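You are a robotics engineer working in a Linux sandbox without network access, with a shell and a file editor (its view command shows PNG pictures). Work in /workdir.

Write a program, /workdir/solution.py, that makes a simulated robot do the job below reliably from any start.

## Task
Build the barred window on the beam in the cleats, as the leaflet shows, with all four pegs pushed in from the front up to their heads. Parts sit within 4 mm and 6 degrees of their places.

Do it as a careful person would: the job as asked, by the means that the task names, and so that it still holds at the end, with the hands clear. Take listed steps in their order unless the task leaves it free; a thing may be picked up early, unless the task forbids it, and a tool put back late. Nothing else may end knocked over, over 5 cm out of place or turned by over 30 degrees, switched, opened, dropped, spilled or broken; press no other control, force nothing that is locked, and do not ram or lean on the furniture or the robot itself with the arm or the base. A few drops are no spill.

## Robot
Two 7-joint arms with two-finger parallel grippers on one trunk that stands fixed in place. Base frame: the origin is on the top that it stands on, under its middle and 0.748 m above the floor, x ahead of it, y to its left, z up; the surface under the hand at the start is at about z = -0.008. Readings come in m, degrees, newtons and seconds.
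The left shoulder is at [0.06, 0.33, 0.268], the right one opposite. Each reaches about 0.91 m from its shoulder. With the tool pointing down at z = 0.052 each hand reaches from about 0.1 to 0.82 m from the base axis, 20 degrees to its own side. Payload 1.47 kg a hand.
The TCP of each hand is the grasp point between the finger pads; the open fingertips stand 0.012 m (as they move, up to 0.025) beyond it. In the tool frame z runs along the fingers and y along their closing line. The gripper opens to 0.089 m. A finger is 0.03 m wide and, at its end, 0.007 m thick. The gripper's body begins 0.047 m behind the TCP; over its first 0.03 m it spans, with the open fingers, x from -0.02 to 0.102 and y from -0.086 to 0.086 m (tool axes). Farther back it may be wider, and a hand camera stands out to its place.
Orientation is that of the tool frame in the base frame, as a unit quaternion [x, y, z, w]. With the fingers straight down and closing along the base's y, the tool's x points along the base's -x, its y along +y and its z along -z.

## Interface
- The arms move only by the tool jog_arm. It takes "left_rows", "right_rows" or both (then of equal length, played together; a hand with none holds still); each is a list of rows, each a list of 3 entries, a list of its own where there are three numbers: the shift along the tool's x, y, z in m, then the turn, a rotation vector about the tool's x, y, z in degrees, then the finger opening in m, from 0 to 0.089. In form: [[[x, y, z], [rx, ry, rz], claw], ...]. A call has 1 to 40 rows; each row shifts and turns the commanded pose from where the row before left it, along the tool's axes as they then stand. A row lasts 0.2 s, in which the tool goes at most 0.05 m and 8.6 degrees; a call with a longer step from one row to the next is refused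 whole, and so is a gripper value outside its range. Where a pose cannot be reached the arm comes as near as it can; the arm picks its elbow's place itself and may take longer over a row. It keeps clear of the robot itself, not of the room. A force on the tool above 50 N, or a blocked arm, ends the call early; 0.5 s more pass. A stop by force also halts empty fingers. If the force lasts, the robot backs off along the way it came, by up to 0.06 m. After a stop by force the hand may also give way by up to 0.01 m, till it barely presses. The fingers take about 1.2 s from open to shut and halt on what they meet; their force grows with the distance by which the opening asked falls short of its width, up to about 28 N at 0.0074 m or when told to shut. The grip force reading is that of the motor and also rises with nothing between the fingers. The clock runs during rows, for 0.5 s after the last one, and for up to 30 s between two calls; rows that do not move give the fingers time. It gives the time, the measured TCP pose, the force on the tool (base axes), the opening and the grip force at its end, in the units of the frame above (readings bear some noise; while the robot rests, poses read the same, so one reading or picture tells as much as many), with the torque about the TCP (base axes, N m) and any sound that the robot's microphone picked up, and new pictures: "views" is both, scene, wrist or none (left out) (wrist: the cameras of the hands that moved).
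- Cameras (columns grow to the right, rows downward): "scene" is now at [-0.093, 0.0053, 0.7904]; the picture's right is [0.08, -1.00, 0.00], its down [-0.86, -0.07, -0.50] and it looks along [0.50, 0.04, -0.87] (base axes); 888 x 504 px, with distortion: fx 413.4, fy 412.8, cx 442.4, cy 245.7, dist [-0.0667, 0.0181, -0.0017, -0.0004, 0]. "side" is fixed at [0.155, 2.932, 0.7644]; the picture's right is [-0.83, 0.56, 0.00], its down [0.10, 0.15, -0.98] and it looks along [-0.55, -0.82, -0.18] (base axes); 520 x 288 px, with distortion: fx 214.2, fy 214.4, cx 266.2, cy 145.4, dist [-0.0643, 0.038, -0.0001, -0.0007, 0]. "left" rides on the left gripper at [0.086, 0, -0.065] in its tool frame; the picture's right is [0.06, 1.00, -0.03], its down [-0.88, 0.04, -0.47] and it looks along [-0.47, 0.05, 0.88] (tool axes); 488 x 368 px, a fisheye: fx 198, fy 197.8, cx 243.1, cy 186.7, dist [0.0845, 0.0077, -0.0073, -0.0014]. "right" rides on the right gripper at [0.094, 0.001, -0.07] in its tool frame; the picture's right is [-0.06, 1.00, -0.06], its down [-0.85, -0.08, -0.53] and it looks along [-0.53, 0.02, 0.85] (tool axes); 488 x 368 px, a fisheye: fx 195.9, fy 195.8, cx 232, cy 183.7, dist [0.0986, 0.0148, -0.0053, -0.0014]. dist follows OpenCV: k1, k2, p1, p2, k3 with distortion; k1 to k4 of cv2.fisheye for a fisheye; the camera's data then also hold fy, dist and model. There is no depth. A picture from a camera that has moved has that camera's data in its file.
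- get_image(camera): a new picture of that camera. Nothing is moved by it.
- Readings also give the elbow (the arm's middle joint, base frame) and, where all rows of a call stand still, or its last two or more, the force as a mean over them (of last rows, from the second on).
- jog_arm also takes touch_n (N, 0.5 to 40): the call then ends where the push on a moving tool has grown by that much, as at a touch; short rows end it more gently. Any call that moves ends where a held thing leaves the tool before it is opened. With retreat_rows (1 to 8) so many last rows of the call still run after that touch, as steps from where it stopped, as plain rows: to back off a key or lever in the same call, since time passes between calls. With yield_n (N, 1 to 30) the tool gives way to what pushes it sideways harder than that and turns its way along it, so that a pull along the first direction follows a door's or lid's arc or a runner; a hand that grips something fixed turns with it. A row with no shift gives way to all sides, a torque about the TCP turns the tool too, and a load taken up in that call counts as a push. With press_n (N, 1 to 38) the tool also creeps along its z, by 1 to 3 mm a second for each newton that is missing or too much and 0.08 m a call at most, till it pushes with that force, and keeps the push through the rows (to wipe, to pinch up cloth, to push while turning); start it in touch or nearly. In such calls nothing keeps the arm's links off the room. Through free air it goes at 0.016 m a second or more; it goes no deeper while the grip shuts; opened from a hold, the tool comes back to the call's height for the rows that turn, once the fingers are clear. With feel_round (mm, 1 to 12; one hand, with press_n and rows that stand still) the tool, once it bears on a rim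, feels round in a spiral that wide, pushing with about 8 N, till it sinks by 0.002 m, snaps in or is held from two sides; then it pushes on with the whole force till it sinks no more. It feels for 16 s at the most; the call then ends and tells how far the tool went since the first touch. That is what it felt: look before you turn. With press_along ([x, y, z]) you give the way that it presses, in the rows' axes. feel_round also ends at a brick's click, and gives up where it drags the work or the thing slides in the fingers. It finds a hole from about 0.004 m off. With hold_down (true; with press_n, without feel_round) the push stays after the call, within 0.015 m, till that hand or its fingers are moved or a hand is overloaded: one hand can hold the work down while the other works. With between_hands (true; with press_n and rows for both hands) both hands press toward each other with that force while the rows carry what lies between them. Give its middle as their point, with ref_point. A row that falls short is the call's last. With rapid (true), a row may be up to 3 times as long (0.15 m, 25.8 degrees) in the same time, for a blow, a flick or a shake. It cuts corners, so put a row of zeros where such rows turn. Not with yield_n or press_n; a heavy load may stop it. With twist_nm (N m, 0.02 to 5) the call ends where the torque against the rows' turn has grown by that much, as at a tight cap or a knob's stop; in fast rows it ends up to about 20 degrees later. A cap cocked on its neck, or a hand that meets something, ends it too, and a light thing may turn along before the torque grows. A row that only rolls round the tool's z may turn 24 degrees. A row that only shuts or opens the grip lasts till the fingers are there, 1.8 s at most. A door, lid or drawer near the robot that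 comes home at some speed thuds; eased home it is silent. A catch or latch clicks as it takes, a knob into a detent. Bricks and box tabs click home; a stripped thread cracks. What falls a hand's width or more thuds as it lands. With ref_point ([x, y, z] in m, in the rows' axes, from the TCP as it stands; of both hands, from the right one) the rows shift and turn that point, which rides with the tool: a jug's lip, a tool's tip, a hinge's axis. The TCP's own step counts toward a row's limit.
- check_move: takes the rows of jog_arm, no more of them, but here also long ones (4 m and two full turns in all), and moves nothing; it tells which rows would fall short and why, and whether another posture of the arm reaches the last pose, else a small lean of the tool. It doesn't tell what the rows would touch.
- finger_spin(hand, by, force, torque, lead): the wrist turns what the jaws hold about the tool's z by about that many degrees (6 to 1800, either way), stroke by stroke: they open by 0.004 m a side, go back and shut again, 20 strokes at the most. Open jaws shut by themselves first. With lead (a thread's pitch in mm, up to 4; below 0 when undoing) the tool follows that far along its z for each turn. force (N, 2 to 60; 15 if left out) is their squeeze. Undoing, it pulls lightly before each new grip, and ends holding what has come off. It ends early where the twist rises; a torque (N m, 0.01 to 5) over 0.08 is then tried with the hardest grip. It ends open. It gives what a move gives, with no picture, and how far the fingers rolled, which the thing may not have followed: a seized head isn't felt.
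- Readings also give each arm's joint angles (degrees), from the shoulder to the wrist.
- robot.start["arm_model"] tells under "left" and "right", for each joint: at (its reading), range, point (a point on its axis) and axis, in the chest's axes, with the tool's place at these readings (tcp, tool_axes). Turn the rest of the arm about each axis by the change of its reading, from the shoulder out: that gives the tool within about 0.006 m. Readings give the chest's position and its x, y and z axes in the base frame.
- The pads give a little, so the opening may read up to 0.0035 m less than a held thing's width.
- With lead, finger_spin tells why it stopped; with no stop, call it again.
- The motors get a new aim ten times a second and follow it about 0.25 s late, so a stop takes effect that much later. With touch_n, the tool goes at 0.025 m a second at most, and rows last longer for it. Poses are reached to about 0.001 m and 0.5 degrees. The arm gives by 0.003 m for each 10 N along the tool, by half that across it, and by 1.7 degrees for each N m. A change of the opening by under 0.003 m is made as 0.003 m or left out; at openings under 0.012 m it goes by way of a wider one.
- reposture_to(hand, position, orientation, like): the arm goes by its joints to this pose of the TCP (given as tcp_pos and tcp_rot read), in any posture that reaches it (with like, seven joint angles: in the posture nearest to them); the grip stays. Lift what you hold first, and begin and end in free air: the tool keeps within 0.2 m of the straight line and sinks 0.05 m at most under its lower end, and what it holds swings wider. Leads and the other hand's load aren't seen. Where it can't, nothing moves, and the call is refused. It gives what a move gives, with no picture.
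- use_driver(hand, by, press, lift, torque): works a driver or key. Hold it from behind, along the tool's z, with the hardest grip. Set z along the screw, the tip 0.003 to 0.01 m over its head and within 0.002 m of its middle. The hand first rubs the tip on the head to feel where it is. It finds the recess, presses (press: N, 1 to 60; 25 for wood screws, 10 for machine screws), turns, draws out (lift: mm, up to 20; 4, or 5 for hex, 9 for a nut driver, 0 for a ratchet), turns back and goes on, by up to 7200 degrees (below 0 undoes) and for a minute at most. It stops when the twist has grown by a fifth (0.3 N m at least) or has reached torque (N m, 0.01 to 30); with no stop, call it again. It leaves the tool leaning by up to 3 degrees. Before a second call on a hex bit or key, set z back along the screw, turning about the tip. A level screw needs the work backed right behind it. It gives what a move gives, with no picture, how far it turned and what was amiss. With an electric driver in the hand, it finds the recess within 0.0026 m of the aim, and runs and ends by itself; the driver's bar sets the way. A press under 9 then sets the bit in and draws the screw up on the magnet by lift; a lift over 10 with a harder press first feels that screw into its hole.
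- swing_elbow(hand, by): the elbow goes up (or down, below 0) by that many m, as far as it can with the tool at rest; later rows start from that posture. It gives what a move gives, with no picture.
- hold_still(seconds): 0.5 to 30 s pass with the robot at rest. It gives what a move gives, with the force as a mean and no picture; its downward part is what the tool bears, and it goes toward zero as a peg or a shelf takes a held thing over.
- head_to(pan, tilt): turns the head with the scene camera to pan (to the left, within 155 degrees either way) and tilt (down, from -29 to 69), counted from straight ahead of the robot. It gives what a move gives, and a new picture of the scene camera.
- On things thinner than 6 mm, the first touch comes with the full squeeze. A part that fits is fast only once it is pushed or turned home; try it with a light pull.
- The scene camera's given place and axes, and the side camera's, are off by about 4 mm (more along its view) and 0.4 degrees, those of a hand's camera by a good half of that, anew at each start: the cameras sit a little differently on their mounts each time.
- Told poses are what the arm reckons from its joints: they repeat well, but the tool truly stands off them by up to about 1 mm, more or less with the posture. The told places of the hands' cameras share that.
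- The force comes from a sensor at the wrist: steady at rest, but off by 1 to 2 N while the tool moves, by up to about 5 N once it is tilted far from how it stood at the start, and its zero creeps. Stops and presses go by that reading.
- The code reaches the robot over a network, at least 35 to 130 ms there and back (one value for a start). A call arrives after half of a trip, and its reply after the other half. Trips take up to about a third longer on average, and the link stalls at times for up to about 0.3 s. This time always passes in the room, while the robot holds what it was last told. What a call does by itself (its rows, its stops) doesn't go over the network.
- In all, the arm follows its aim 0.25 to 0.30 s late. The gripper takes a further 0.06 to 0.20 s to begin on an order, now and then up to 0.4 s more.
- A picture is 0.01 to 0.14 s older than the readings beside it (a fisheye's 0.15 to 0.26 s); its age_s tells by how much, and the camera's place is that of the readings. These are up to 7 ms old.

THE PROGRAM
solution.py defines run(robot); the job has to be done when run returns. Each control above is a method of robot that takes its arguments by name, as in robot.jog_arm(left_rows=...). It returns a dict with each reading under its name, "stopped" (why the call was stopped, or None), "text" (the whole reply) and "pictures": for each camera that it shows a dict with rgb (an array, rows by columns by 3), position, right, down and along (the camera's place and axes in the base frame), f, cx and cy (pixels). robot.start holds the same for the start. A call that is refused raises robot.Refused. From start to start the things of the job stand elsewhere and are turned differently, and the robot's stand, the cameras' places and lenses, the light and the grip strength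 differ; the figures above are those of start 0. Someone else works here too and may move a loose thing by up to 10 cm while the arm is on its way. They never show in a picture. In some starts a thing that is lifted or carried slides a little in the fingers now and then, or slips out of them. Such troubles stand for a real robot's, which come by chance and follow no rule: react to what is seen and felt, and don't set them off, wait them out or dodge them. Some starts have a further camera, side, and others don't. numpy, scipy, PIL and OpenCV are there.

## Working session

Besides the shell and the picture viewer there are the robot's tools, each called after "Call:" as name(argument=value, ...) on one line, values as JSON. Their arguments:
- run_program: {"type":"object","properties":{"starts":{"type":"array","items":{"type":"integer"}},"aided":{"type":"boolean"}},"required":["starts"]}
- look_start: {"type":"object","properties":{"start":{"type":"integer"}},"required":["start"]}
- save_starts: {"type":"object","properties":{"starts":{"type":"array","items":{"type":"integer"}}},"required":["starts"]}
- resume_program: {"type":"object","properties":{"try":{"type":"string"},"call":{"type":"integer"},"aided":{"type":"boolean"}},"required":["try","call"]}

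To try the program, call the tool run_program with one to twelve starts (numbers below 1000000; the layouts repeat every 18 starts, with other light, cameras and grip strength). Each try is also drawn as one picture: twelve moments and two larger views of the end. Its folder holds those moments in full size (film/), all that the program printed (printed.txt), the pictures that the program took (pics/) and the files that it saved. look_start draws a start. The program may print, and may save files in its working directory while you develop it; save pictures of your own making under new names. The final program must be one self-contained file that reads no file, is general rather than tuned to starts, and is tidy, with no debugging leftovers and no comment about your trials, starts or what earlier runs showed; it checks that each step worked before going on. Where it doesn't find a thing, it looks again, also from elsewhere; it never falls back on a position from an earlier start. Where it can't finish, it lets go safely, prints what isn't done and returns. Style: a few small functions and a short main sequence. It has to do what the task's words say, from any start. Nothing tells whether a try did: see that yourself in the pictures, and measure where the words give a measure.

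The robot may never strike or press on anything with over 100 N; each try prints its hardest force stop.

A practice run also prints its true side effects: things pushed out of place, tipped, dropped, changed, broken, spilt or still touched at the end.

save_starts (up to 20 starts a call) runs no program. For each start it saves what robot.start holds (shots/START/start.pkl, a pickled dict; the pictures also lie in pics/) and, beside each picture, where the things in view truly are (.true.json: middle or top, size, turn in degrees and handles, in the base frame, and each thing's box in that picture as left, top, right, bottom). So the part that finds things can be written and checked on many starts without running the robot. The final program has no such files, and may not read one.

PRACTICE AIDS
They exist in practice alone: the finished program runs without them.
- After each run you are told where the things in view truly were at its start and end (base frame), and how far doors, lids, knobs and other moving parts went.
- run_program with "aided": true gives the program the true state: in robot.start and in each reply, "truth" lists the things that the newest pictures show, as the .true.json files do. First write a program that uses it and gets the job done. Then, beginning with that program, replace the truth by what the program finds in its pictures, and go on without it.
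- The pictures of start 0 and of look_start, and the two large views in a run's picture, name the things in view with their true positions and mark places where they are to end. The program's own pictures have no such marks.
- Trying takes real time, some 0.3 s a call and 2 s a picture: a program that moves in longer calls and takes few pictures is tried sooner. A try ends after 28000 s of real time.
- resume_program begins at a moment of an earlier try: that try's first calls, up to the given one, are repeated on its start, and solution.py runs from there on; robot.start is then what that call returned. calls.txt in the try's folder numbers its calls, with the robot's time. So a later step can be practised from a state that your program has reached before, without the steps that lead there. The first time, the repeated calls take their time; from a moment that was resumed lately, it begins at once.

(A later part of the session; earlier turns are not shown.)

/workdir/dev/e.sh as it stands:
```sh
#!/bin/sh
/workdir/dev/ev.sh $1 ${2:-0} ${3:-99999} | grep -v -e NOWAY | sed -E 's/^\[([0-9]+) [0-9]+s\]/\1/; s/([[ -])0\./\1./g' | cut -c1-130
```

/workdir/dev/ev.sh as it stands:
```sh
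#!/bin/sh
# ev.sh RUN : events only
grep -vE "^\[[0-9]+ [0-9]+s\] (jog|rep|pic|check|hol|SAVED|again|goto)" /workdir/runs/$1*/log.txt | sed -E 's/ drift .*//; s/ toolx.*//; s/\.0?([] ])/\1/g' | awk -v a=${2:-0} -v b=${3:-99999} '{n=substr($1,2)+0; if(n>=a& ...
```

Call:
resume_program(try="042_start120", call=792)

```text
start 120: the program ran to its end; ended at 1409 s after 142 calls; force stops 0; side effects: none; picture: runs/047_start120/film.png
truly, at the start (base frame, m): teak window post middle [0.423, -0.196, 0.102], turned -6.0 degrees; teak window post middle [0.561, -0.289, 0.017], turned 109.0 degrees; grey window bar middle [0.185, 0.395, 0.097], turned 31.0 degrees; grey window bar middle [0.247, 0.409, 0.097], turned 9.0 degrees; grey window bar middle [0.309, 0.422, 0.097], turned -34.0 degrees; grey window bar middle [0.199, 0.329, 0.097], turned 77.0 degrees; grey window bar middle [0.261, 0.342, 0.097], turned 57.0 degrees; grey window bar middle [0.323, 0.355, 0.097], turned -174.0 degrees; black bar collar middle [0.294, -0.26, 0.021], turned -47.0 degrees; black bar collar middle [0.26, -0.103, 0.021], turned 91.0 degrees; black tie strap middle [0.451, 0.22, 0.016], turned 108.0 degrees; black bar collar middle [0.16, -0.373, 0.012], turned 17.0 degrees; black bar collar middle [0.406, -0.361, 0.021], turned 139.0 degrees; black tie strap middle [0.515, -0.066, 0.016], turned -75.0 degrees; teak top beam middle [0.424, 0.051, 0.019], turned 100.0 degrees; bamboo peg middle [0.222, 0.118, 0.007], turned -83.0 degrees
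truly, at the end (base frame, m): teak window post middle [0.293, 0.2, 0.112], turned 102.0 degrees; teak window post middle [0.361, -0.115, 0.112], turned 102.0 degrees; grey window bar middle [0.313, 0.104, 0.111], turned 45.0 degrees; grey window bar middle [0.322, 0.063, 0.111], turned -51.0 degrees; grey window bar middle [0.304, 0.145, 0.111], turned -138.0 degrees; grey window bar middle [0.34, -0.019, 0.111], turned 116.0 degrees; grey window bar middle [0.349, -0.06, 0.111], turned -21.0 degrees; grey window bar middle [0.331, 0.022, 0.111], turned -175.0 degrees; black bar collar middle [0.348, -0.06, 0.06], turned -95.0 degrees; black bar collar middle [0.304, 0.144, 0.06], turned -173.0 degrees; black tie strap middle [0.327, 0.043, 0.133], turned 102.0 degrees; black bar collar middle [0.35, -0.06, 0.109], turned 92.0 degrees; black bar collar middle [0.304, 0.145, 0.109], turned 145.0 degrees; black tie strap middle [0.327, 0.042, 0.084], turned -78.0 degrees; teak top beam middle [0.327, 0.042, 0.204], turned -78.0 degrees; bamboo peg middle [0.222, 0.118, 0.007], turned -83.0 degrees
in persist
    if len(site.built) == globals().get("UPTO"): raise RuntimeError("far enough")
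                                                 ^^^^^^^^^^^^^^^^^^^^^^^^^^^^^^^^
RuntimeError: far enough

built 15 calls 934 robot 1409s real 182s cpu 20s
```

```bash
cd /workdir; dev/e.sh 047_start120 | head -30
```

```text
795 PLAN top beam left cost 3.6 from [-.643 .03 .011] to [-.545 .078 .022] tilts 0 61
807 take top beam .78 [.4 .7 -.3] .1
833 locate top beam .96 [-.948 .318 -.001 -.561 .084 .015]
849 locate top beam 1 [-.949 .317 0 -.561 .084 .015]
849 PLAN top beam left cost 2.7 from [-.561 .084 .015] to [-.599 -.062 .02] tilts 0 63
853 take top beam .82 [.3 .5 -.1] .0
879 locate top beam .9 [0 -.004 1 -.609 -.06 .01]
893 locate top beam 1.03 [0 -.003 1 -.609 -.06 .01]
893 PLAN top beam left cost .7 from [-.609 -.06 .01] to [-0 -0 .205] tilts 0 0
900 take top beam .76 [-2.1 -.8 .1] .1
914 sight top beam .84 [] dhold [2.2 .1 -2.2] [-.5 -.3 .2]
917 sight top beam .87 [] dhold [-.1 .4 .5] [-.4 -.1 -0]
924 out 1.6 of 29 goal 0 15
934 SEEN top beam .91 [-.5 .8 .1] [0 -.1 -.1]
934 Traceback (most recent call last): File "solution.py", line 2181, in run try: _run(spy) ~~~~^^^^^ File "solution.py", 
```

```bash
cd /workdir && ls && wc -l src/*.py && cat dev/build.sh dev/final.sh dev/hook.py
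```

```text
__pycache__
dev
pics
runs
shots
solution.py
src
start0
tmp
   160 src/a_geom.py
    94 src/b_kin.py
   160 src/c_shapes.py
   253 src/d_vision.py
   159 src/e_arm.py
   287 src/f_site.py
   169 src/g_survey.py
   183 src/h_plan.py
   269 src/i_work.py
   241 src/k_main.py
  1975 total
#!/bin/sh
# build.sh [extra files...] : concatenates the sources (and dev extras) into solution.py
cd /workdir && cat src/*.py "$@" > solution.py && python -m py_compile solution.py && wc -l solution.py
#!/bin/sh
# the finished program, without the development calls, into $1
cat /workdir/src/*.py | grep -vE '^ *(log|note|dump|logplan)\(' > ${1:-/workdir/solution.py}


# ================= dev hook (not part of the final program)
import pickle, time, traceback, sys
np.set_printoptions(precision=4, suppress=True, linewidth=200)
_LOG = open("log.txt", "w", buffering=1)
_S = {"n": 0, "t": 0.0, "site": None, "truth": {}}
def log(*a): print(" ".join(" ".join(map(str, ("[%d %.0fs]" % (_S["n"], _S["t"]), *a))).split()).replace("[ ", "[").replace(" ]", "]"), file=_LOG)
class _Spy:
    def __init__(s, r): s.r = r; s.start = r.start; s.Refused = r.Refused
    def __getattr__(s, name):
        f = getattr(s.r, name)
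        def call(**k):
            try: d = f(**k)
            except s.r.Refused as e:
                log("  rep REFUSED", str(e)[:160]); raise
            _S["n"] += 1; _S["t"] = d.get("time_s", _S["t"]); _S["last"] = d
            if _S["t"] - _S.setdefault("tp", _S["t"]) > globals().get("LIMIT", 900): raise RuntimeError("no progress")
            for p in d.get("pictures", {}).values(): p["n"] = _S["n"]
            if d.get("truth"): _S["truth"][_S["n"]] = d["truth"]
            h = "left" if "left_rows" in k or "left" in (k.get("hand"), k.get("camera")) else "right"
            known = ('left_', 'right_', 'time_s', 'chest', 'head pan', 'left joints allow', 'right joints allow', 'truth', 'stops so far')
            extra = [l[:260] for l in d["text"].split("\n") if not l.startswith(known)]
            opts = {a: (np.round(b, 3).tolist() if isinstance(b, (list, float)) else b) for a, b in k.items() if not a.endswith("rows") and a not in ("hand", "camera", "position", "orientation", "like")}
            if name == "check_move":
                if "fall short" in " ".join(d) or _S["n"] < 5: log("  check", h, extra)
            elif name == "get_image": log("  pic", h)
            else:
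                T = pose(d[h + "_tcp_pos"], Rotation.from_quat(d[h + "_tcp_rot"]).as_matrix())
                site = _S["site"]
                W = site.beam.pose if site and site.beam else np.eye(4)
                T = inverse(W) @ T; G = inverse(W) @ _S.get("goal", W)
                extra = [e for e in extra if not e.startswith("stopped in row")]
                log("  " + name[:3], h, len(k.get(h + "_rows", [])), opts or "", "p", (T[:3, 3] * 1000).round(1), "t%.0f" % lean(-T[:3, 2]), "e", ((T - G)[:3, 3] * 1000).round(1), np.degrees(rotvec(T @ inverse(G))).round(1), "F", (np.array(d[h + "_wrist_force"]) @ W[:3, :3]).round(1),
                    "M", (np.array(d[h + "_wrist_torque"]) @ W[:3, :3]).round(2), "w %.1f" % (1000 * d[h + "_opening"]), "q", np.round(d[h + "_joint angles"]).astype(int), (d["stopped"] or "").replace("the force on the tool changed by as much as was asked; the commanded pose now lies on the row's line, as far along as the tool got", "TOUCH"), extra or "")
            return d
        return call
def _vdump(v): return dict(picture=v.picture, arm=v.arm.name, hands=v.hands, err=v.arm.camera_error)
_Site_init = Site.__init__
def _init(self, robot): _Site_init(self, robot); _S["site"] = self
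Site.__init__ = _init
RESUME = globals().get("RESUME")
def _pd(ps): return [(p.kind, p.pose.tolist(), float(p.scale)) for p in ps]
def save(site):
    _S["tp"] = _S["t"]
    st = dict(leaflet=site.leaflet.tolist(), beam=_pd([site.beam]), loose=_pd(site.loose), lost=_pd(site.lost), built=_pd(site.built), err=[a.camera_error.tolist() for a in site.arms], mount=[a.mount.tolist() for a in site.arms],
              model=_S.setdefault("model", site.arms[0].robot.start.get("arm_model")))
    pickle.dump(st, open("state_%04d.pkl" % _S["n"], "wb")); log("SAVED", len(site.built))
def restore(site):
    if not RESUME: return False
    mk = lambda l: [Part(k, np.array(p), s) for k, p, s in l]
    site.beam, site.loose, site.built, site.keep_out = mk(RESUME["beam"])[0], mk(RESUME["loose"]), mk(RESUME["built"]), NO_BOXES
    site.leaflet = np.array(RESUME["leaflet"]); site.lost = mk(RESUME.get("lost", []))
    for a, e, m in zip(site.arms, RESUME["err"], RESUME["mount"]): a.camera_error, a.mount = np.array(e), np.array(m)
    return True
def logplan(site, p):
    W = inverse(site.beam.pose)
    log("PLAN", p.part.kind, p.arm.name, "cost %.1f" % p.cost, "from", (W @ p.part.pose)[:3, 3].round(3), "to", (W @ p.place.seat)[:3, 3].round(3), "tilts %.0f %.0f" % (lean(-(p.part.pose @ p.take)[:3, 2]), lean(-(p.place.seat @ p.give)[:3, 2])),
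        "toolx", (W @ p.place.seat @ p.give)[:3, 0].round(1), np.degrees(p.q_take).round(), np.degrees(p.q_give).round())
def dump(views, parts, tag="v"):
    vs = [dict(_vdump(v), picture=dict(v.picture, rgb=cv2.imencode(".png", v.picture["rgb"])[1])) for v in views]
    site = _S["site"]
    pickle.dump(dict(views=vs, parts=_pd(parts), all=_pd(site.parts()), tools={a.name: (a.pose, a.hold if a.load else None) for a in site.arms}), open("%s_%04d.pkl" % (tag, _S["n"]), "wb"))
def note(site, views, parts, arm, load, trials, supports, drift):
    D = inverse(arm.pose) @ load.pose @ inverse(arm.hold)
    log("sight", load.kind, np.round(trials, 2), np.round(supports[1:], 2), "dhold", (D[:3, 3] * 1000).round(1), np.degrees(rotvec(D)).round(1), "drift", (drift @ site.beam.pose[:3, :3] * 1000).round(1))
    dump(views, parts)
def _wrap(name):
    f = getattr(Arm, name)
    def g(self, *a, **k):
        _S["goal"] = a[-1] if name == "move" else self.chain.forward(a[0][None])[0][0]
        return f(self, *a, **k)
    setattr(Arm, name, g)
_wrap("move"); _wrap("reposture")
_survey, _persist = survey, persist
def survey(site):
    if not restore(site): _survey(site); save(site)
def persist(site, move, *a):
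    if _S.get("in"): return _persist(site, move, *a)
    if (STEPS.index(a[0]) < len(site.built)) if a else len(site.built) > 7: return
    _S["in"] = 1; _persist(site, move, *a); save(site); _S["in"] = 0
    if len(site.built) == globals().get("UPTO"): raise RuntimeError("far enough")
_run = run
def run(robot):
    t0 = time.time(); c0 = time.process_time()
    spy = _Spy(robot)
    if RESUME:
        _S["n"] = RESUME["n"]
        spy.start = dict(spy.hold_still(seconds=0.5), arm_model=RESUME["model"], pictures={n: spy.get_image(camera=n)["pictures"][n] for n in ("left", "right")})
    try: _run(spy)
    except Exception: log(traceback.format_exc()); print(traceback.format_exc()[-200:])
    print("built", len(_S["site"].built), "calls %d robot %.0fs real %.0fs cpu %.0fs" % (_S["n"], _S["t"], time.time() - t0, time.process_time() - c0))
    if _S["truth"]: pickle.dump(_S["truth"], open("truth.pkl", "wb"))
```

```bash
cd /workdir && cat src/a_geom.py src/b_kin.py src/c_shapes.py
```

```text
"""Builds the barred window: posts, bars, collars and straps, top beam, pegs.

Parts are found by matching edge models to the hand cameras' pictures. Poses are 4x4 matrices in the
base frame. The window's frame lies under the middle of the bottom beam: x to the right along it,
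y to the back, z up.
"""
from collections import Counter, namedtuple
from contextlib import suppress
from functools import cached_property
from itertools import product
from typing import NamedTuple

import cv2
import numpy as np
from scipy.spatial.transform import Rotation

X, Y, Z = np.eye(3)
CORNERS = np.array(list(product((-1.0, 1.0), repeat=3)))
NO_BOXES, NO_POSTURES = np.zeros((0, 4, 4)), np.zeros((0, 7))
RANDOM = np.random.default_rng(0)


class Failure(Exception):
    """The job can't be finished."""


class Trouble(Failure):
    """A step did not work as planned, and may be tried again."""


class NoWay(Trouble):
    """No free way or reachable pose was found."""


# ---------------------------------------------------------------- poses and boxes

def best(scored):
    """The item with the highest score, which is its first entry; (0, None) where there is none."""
    return max(scored, key=lambda item: item[0], default=(0, None))


def grid(*values):
    """All combinations of the values, as rows."""
    return np.array(list(product(*values)))


def unit(v):
    return v / (np.sqrt((v * v).sum(-1, keepdims=True)) + 1e-12)


def pose(position=(0, 0, 0), rotation=np.eye(3)):
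    position, rotation = np.asarray(position, float), np.asarray(rotation, float)
    out = np.zeros(np.broadcast_shapes(position.shape[:-1], rotation.shape[:-2]) + (4, 4))
    out[..., :3, :3], out[..., :3, 3], out[..., 3, 3] = rotation, position, 1
    return out


def shift(x=0.0, y=0.0, z=0.0):
    return pose((x, y, z))


def turn(axis, degrees):
    return pose(rotation=Rotation.from_rotvec(np.multiply.outer(np.radians(degrees), axis)).as_matrix())


def twist(v):
    """The pose made of a shift v[:3] and a rotation vector v[3:]."""
    return pose(v[..., :3], Rotation.from_rotvec(v[..., 3:].reshape(-1, 3)).as_matrix().reshape(*v.shape[:-1], 3, 3))


def inverse(T):
    R = np.swapaxes(T[..., :3, :3], -1, -2)
    return pose(-(R @ T[..., :3, 3:])[..., 0], R)


def tidy(T):
    """The same pose without the rounding errors in its rotation."""
    return pose(T[:3, 3], Rotation.from_matrix(T[:3, :3]).as_matrix())


def carry(T, points):
    return points @ np.swapaxes(T[..., :3, :3], -1, -2) + T[..., None, :3, 3]


def rotvec(R):
    return Rotation.from_matrix(R[..., :3, :3]).as_rotvec()


def apart(A, B):
    """Distance in m and angle in degrees between two poses."""
    return np.linalg.norm(A[:3, 3] - B[:3, 3]), np.degrees(np.linalg.norm(rotvec(inverse(A) @ B)))


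def lean(axis):
    """Degrees between a direction and straight up."""
    return np.degrees(np.arccos(np.clip(axis[..., 2], -1, 1)))


def densify(way, step=0.045, angle=8.0):
    """Evenly spaced poses along a way, without its first one."""
    out = []
    for A, B in zip(way, way[1:]):
        distance, degrees = apart(A, B)
        count = int(max(distance / step, degrees / angle)) + 1
        share = np.arange(1, count + 1)[:, None] / count
        out.append(pose(A[:3, 3] + share * (B[:3, 3] - A[:3, 3]),
                        A[:3, :3] @ Rotation.from_rotvec(share * rotvec(inverse(A) @ B)).as_matrix()))
    return np.concatenate(out)


def box(x, y, z):
    """A box with these spans, as the matrix that maps the cube from -1 to 1 onto it."""
    spans = np.array([x, y, z], float)
    return pose(spans.mean(1), np.diag(np.abs(spans[:, 1] - spans[:, 0]) / 2))


def box_parts(boxes):
    half = np.linalg.norm(boxes[..., :3, :3], axis=-2)
    return boxes[..., :3, 3], boxes[..., :3, :3] / half[..., None, :], half


def clearance(groups, fixed, enough=0.03):
    """For each group of boxes, its least gap to the fixed boxes, by separating axes."""
    def gaps(axes):
        return (np.abs(axes @ (cb[j] - ca[i])[..., None]) - np.abs(axes @ Ra[i]) @ ha[i][..., None]
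                - np.abs(axes @ Rb[j]) @ hb[j][..., None]).max((1, 2), initial=-1)

    ca, Ra, ha = box_parts(groups.reshape(-1, 4, 4))
    cb, Rb, hb = box_parts(fixed)
    reach_a, reach_b = (np.abs(Ra) @ ha[..., None])[..., 0], (np.abs(Rb) @ hb[..., None])[..., 0] + enough
    limits = zip(np.hstack([reach_a + ca, reach_a - ca]).T, np.hstack([cb - reach_b, -cb - reach_b]).T.copy())
    i, j = np.nonzero(np.all([high[:, None] > low for high, low in limits], 0))
    near = gaps(Rb[j].transpose(0, 2, 1)) < enough
    i, j, least = i[near], j[near], np.full(len(groups), enough)
    A, B = Ra[i].transpose(0, 2, 1), Rb[j].transpose(0, 2, 1)
    crossed = np.cross(A[:, :, None], B[:, None]).reshape(-1, 9, 3) + 1e-6 * Z
    np.minimum.at(least, i // groups.shape[1], gaps(np.concatenate([A, B, unit(crossed)], 1)))
    return least


def cubes(balls):
    """Boxes that stand for balls, which are rows of centre and radius."""
    return pose(balls[..., :3], 0.9 * balls[..., 3:, None] * np.eye(3))


def ball_gaps(a, b):
    """The least gaps between groups of balls."""
    squares = ((a[..., :3] ** 2).sum(-1)[..., None] + (b[..., :3] ** 2).sum(-1)[..., None, :]
               - 2 * a[..., :3] @ np.swapaxes(b[..., :3], -1, -2))
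    return (np.sqrt(np.abs(squares)) - a[..., 3:] - b[..., None, :, 3]).min((-1, -2))


def hidden(eye, points, boxes, slack=0.002):
    """Which points lie behind one of the boxes, as seen from the eye."""
    to_cube = np.linalg.inv(boxes)[:, :3].astype(np.float32)
    origin, ray = to_cube @ np.float32([*eye, 1])[:, None], to_cube[..., :3] @ np.float32(points - eye).T + 1e-9
    low, high = (-1 - origin) / ray, (1 - origin) / ray
    enter, leave = np.minimum(low, high).max(1), np.maximum(low, high).min(1)
    end = 1 - slack / np.linalg.norm(points - eye, axis=1)
    return ((enter < leave) & (enter > 0) & (enter < end)).any(0)


# ---------------------------------------------------------------- arm kinematics

LINKS = np.array(  # balls along an arm: a joint, offsets from it along the axes of joints 1 to 5, and a radius
    [(1, aside, up, 0, 0, 0, 0.05) for up, aside in [*product((0, 0.06, 0.12), (0, 0.07)), (0.18, 0), (0.24, 0)]]
    + [(3, 0, 0, aside, 0, 0, 0.047) for aside in (0.03, -0.02, -0.07)] + [(5, 0, 0, -0.06, -0.27, 0, 0.048)]
    + [(5, 0, 0, 0, -back, 0, 0.046) for back in (0.24, 0.18, 0.12, 0.06, 0)] + [(5, 0, 0, 0, 0, -0.045, 0.04)])
SHOULDER, ELBOW, FOREARM_ON, ELBOW_TO_WRIST = slice(6), slice(6, 12), slice(13, None), slice(6, len(LINKS))


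class Chain:
    """Kinematics of one arm, for many postures at once (angles in radians)."""

    def __init__(self, model, chest):
        self.rest = np.radians(model["at"])
        self.low, self.high = np.radians(model["range"]).T
        self.low[3] = 0.6  # short of where the elbow is stretched
        self.points = carry(chest, np.array(model["point"]))
        self.axes = unit(np.array(model["axis"])) @ chest[:3, :3].T
        self.tool = chest @ tidy(pose(model["tcp"], np.transpose(model["tool_axes"])))
        self.shoulder = self.points[0]

    def forward(self, q):
        """The tool's poses, and a point on each joint's axis with that axis."""
        T, points, axes = np.tile(np.eye(4), (len(q), 1, 1)), [], []
        for point, axis, angle in zip(self.points, self.axes, (q - self.rest).T):
            points.append(T[:, :3, :3] @ point + T[:, :3, 3])
            axes.append(T[:, :3, :3] @ axis)
            R = Rotation.from_rotvec(angle[:, None] * axis).as_matrix()
            T = T @ pose(point - R @ point, R)
        return T @ self.tool, np.stack(points, 1), np.stack(axes, 1)

    def links(self, q):
        """The tool's poses, and balls along the arm."""
        T, points, axes = self.forward(q)
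        centres = points[:, LINKS[:, 0].astype(int)] + self.axes[0, 2] * LINKS[:, 1:6] @ axes[:, 1:6]
        return T, np.insert(centres, 3, LINKS[:, 6], -1)

    def strain(self, q):
        """How awkward postures are: joints near their ends, the elbow swung out."""
        room = np.minimum(q - self.low, self.high - q)
        return (np.maximum(0, 1 - room / 0.4) ** 2).sum(-1) + 0.5 * q[..., 2] ** 2 + 0.1 * q[..., 4] ** 2

    def solve(self, q, goals, rounds, relax=0.0):
        """Damped least-squares steps toward the goals; gives the postures and how far they miss."""
        low, high = self.low + 0.06, self.high - 0.06
        for left in range(rounds, -1, -1):
            T, points, axes = self.forward(q)
            error = np.hstack([goals[..., :3, 3] - T[:, :3, 3], 0.25 * rotvec(goals @ inverse(T))])
            if not left:
                return q, np.linalg.norm(error, axis=1)
            J = np.concatenate([np.cross(axes, T[:, None, :3, 3] - points), 0.25 * axes], 2).transpose(0, 2, 1)
            wish = np.zeros_like(q)
            if relax and left > 4:
                slope = (self.strain(q[:, None] + 1e-3 * np.eye(7)) - self.strain(q)[:, None]) / 1e-3
                wish = np.clip(-relax * slope, -0.2, 0.2)
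            for _ in range(2):
                rest = error[..., None] - J @ wish[..., None]
                step = wish + (J.transpose(0, 2, 1) @ np.linalg.solve(
                    J @ J.transpose(0, 2, 1) + 1e-4 * np.eye(6), rest))[..., 0]
                J = J * ~(((q <= low) & (step < 0)) | ((q >= high) & (step > 0)))[:, None]
            q = np.clip(q + step / np.maximum(1, np.abs(step).max(1, keepdims=True) / 0.4), low, high)

    def postures(self, goals):
        """For each goal, easy postures with the wrist wound either way, and their strain (inf: no reach).

        Close to the shoulder, the wrist may have to be turned over.
        """
        goals = np.repeat(goals, 2, 0)
        away = goals[:, :3, 3] - 0.25 * goals[:, :3, 2] - self.shoulder
        q, strain, todo = np.zeros((len(goals), 7)), np.full(len(goals), np.inf), np.ones(len(goals), bool)
        for bend in ((-10, 0, 110, 0, 70), (-10, 0, 160, 140, -25), (-10, 0, 160, -140, -25)):
            seeds = np.radians([(0, *bend, wound) for wound in (-100, 100)] * (len(goals) // 2))
            seeds[:, 0] = np.arctan2(away[:, 1], away[:, 0]) * np.sign(self.axes[0, 2])
            q[todo], miss = self.solve(seeds[todo], goals[todo], 26, relax=0.25)
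            strain[todo] = np.where(miss < 0.001, self.strain(q[todo]), np.inf)
            todo = np.isinf(strain) & (np.linalg.norm(away, axis=1) < 0.24)
            if not todo.any():
                break
        return q.reshape(-1, 2, 7), strain.reshape(-1, 2)

    def shifted(self, q, by):
        """The posture near q that shifts the tool by that much."""
        return self.solve(q[None], pose(by) @ self.forward(q[None])[0], 6)[0][0]

    def follow(self, trail, way):
        """Continues a run of postures along a way; None where the arm would fall short or fold right up."""
        for goal in densify(way, 0.05, 12):
            q, miss = self.solve(trail[-1][None], goal, 3)
            if miss[0] > 0.002 or q[0, 3] > max(self.high[3] - 0.09, trail[0][3]):
                return None
            trail = np.vstack([trail, q])
        return trail


# ---------------------------------------------------------------- the kit
# An edge sample is a row of: point, tangent, the normals of its two faces, and a radius. With a radius,
# the point lies on the axis of a round thing and stands for that thing's outline.

def samples(points, tangents, face_a, face_b, radius=0.0):
    columns = np.broadcast_arrays(points, tangents, face_a, face_b)
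    return np.column_stack([*columns, np.broadcast_to(radius, len(points))])


def line(a, b, face_a, face_b, radius=0.0):
    a, b = np.array(a, float), np.array(b, float)
    count = int(np.sqrt(np.linalg.norm(b - a)) * 30) + 1
    return samples(a + (np.arange(count)[:, None] + 0.5) / count * (b - a), unit(b - a), face_a, face_b, radius)


def block_edges(solid):
    centre, _, half = box_parts(solid)
    rows = []
    for (u, v, w), i, j in product([(X, Y, Z), (Y, Z, X), (Z, X, Y)], SIDES, SIDES):
        middle = centre + half * (i * v + j * w)
        rows.append(line(middle - half * u, middle + half * u, i * v, j * w))
    return np.vstack(rows)


def rod_edges(a, b, radius):
    return np.vstack([line(a, b, 0 * X, 0 * X, side * radius) for side in SIDES])


def ring_edges(centre, normal, radius, hole=True, count=10):
    angles = (np.arange(count)[:, None] + 0.5) * 2 * np.pi / count
    radial = np.cos(angles) * X + np.sin(angles) * np.cross(normal, X)
    return samples(centre + radius * radial, np.cross(normal, radial), normal, normal if hole else radial)


def oblong_edges(centre, normal, x, y):
    corners = [centre + i * x * X + j * y * Y for i, j in ((1, 1), (-1, 1), (-1, -1), (1, -1))]
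    return np.vstack([line(a, b, normal, normal) for a, b in zip(corners, corners[1:] + corners[:1])])


SIDES = (-1, 1)
BAR_X = 0.043 * (np.arange(6) - 2.5)
POST_X = 0.165


def beam_shape(half, face, back):
    """A beam with its holes in the face at this height."""
    solid, out = box((-half, half), (-0.025, 0.025), (face, back)), np.sign(face - back) * Z
    edges = [block_edges(solid)] + [ring_edges(x * X + face * Z, out, 0.006) for x in BAR_X]
    edges += [oblong_edges(i * POST_X * X + face * Z, out, 0.0127, 0.0087) for i in SIDES]
    edges += [ring_edges(i * POST_X * X + j * 0.025 * Y + face * Z - 0.016 * out, j * Y, 0.0042)
              for i, j in product(SIDES, SIDES)]
    return edges, [solid]


def post_shape():
    solids = [box((-0.018, 0.018), (-0.025, 0.025), (-0.075, 0.075))]
    solids += [box((-0.0125, 0.0125), (-0.0085, 0.0085), (k * 0.075, k * 0.105)) for k in SIDES]
    edges = [block_edges(solids[0])] + [oblong_edges(k * 0.105 * Z, k * Z, 0.0103, 0.0063) for k in SIDES]
    edges += [line((i * 0.0125, j * 0.0085, k * 0.076), (i * 0.0125, j * 0.0085, k * 0.101), i * X, j * Y)
              for i, j, k in product(SIDES, repeat=3)]
    edges += [ring_edges(j * 0.0085 * Y + k * 0.091 * Z, j * Y, 0.0044, count=6) for j, k in product(SIDES, SIDES)]
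    return edges, solids


def bar_shape():
    edges = [rod_edges(0 * Z, k * 0.092 * Z, 0.006) for k in SIDES]
    edges += [ring_edges(k * 0.096 * Z, k * Z, 0.0043, hole=False, count=16) for k in SIDES]
    return edges, [box((-0.006, 0.006), (-0.006, 0.006), (-0.096, 0.096))]


def collar_shape():
    edges = [rod_edges(-0.022 * Z, 0.022 * Z, 0.0097)]
    edges += [ring_edges(k * 0.0218 * Z, k * Z, 0.0096, hole=False, count=14) for k in SIDES]
    edges += [ring_edges(k * 0.0218 * Z, k * Z, 0.0064, count=6) for k in SIDES]
    return edges, [box((-0.01, 0.01), (-0.01, 0.01), (-0.022, 0.022))]


def strap_shape():
    solid = box((-0.128, 0.128), (-0.0125, 0.0125), (-0.003, 0.003))
    return [block_edges(solid)] + [ring_edges(x * X + k * 0.003 * Z, k * Z, 0.0068)
                                   for x, k in product(BAR_X, SIDES)], [solid]


def peg_shape():
    solids = [box(*[(-0.008, 0.008)] * 3), box((-0.004, 0.004), (0.008, 0.056), (-0.004, 0.004))]
    shaft = [rod_edges(a * Y, b * Y, radius) for a, b, radius in (
        (0.009, 0.028, 0.004), (0.028, 0.046, 0.004), (0.0485, 0.0495, 0.0035), (0.0525, 0.0535, 0.0024))]
    return [block_edges(solids[0]), *shaft, ring_edges(0.056 * Y, Y, 0.0015, hole=False)], solids


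SHAPES = {kind: (np.vstack(edges), np.array(solids)) for kind, (edges, solids) in {
    "beam": beam_shape(0.225, 0.04, 0), "top beam": beam_shape(0.205, -0.02, 0.02), "post": post_shape(),
    "bar": bar_shape(), "collar": collar_shape(), "strap": strap_shape(), "peg": peg_shape()}.items()}

UPRIGHT, LYING = np.eye(4), turn(Y, 90)
RESTS = {"post": [UPRIGHT, LYING, LYING @ turn(Z, 90)], "bar": [UPRIGHT, LYING], "collar": [UPRIGHT, LYING, LYING],
         "strap": [UPRIGHT], "top beam": [UPRIGHT], "peg": [turn(Z, 90)]}
TINTS = {  # log of brightness, of red over green and of green over blue, against the bench
    "post": (-0.2, 0.2, 0.15), "top beam": (-0.1, 0.17, 0.15), "bar": (0, -0.14, -0.12), "collar": (-1, -0.1, -0.18),
    "strap": (-0.8, -0.12, -0.2), "peg": (0.4, -0.03, 0.2)}

WALLS = np.array([box((-1.5, 1.5), (0.455, 0.6), (0, 1)), box((0.74, 0.9), (-1, 1), (0, 1))])
FLOORS = np.array([box((-1.5, 1.5), (-1, 1), (-0.1, -0.009)), box((-0.437, 0.437), (-0.126, 0.2), (-0.05, 0))])
FURNITURE = np.array(
    [*FLOORS,                                                                                 # bench and board
     box((-0.415, -0.288), (-0.095, 0.095), (0, 0.04)),                                       # bar rack
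     box((0.287, 0.422), (0.053, 0.113), (0, 0.028)),                                         # post rack
     box((-0.11, 0.11), (-0.077, -0.067), (0, 0.004))]                                        # peg rail
    + [box((i * 0.205, i * 0.238), (-0.039, 0.039), (0, 0.03)) for i in SIDES]                # cleats
    + [box((i * x, i * (x + 0.01)), (0.147, 0.183), (0, 0.014))                               # strap rests
       for i, x in product(SIDES, (0.061, 0.23))]
    + [box((x - 0.004, x + 0.004), (y - 0.004, y + 0.004), (0, 0.014))                        # collar pins
       for x, y in product((0.315, 0.385), (-0.015, -0.08))])


def leaflet(middle, half):
    return shift(middle, 0.24) @ turn(X, -27) @ box((-half, half), (0, 0.2), (0, 0.32))[None]


class Part:
    """A part of the kit, at the kit's scale, where it is believed to be."""

    def __init__(self, kind, at, scale):
        self.kind, self.pose, self.scale = kind, at, scale

    @property
    def centre(self):
        return self.pose[:3, 3]

    @property
    def edges(self):
        return SHAPES[self.kind][0] * np.r_[[self.scale] * 3, [1] * 9, self.scale]

    @property
    def solids(self):
        return np.diag([self.scale] * 3 + [1]) @ SHAPES[self.kind][1]

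    @property
    def corners(self):
        return carry(self.solids, CORNERS).reshape(-1, 3)

    def spine(self, count):
        """Points along the middle of the part."""
        spans = np.ptp(self.corners, axis=0)
        return np.linspace(self.corners.min(0), self.corners.max(0), 2 * count + 1)[1::2] * (spans == spans.max())

    def moved(self, to):
        return Part(self.kind, to, self.scale)

    def boxes(self):
        return self.pose @ self.solids

    def cores(self):
        """Boxes just inside the part, which hide what lies behind it."""
        slim = 0.65 if self.kind in ("bar", "collar", "peg") else 0.9
        half = box_parts(self.solids)[2]
        return self.boxes() * np.pad(np.where(half > 0.02, 1 - 0.001 / half, slim), ((0, 0), (0, 1)),
                                     constant_values=1)[:, None]
```

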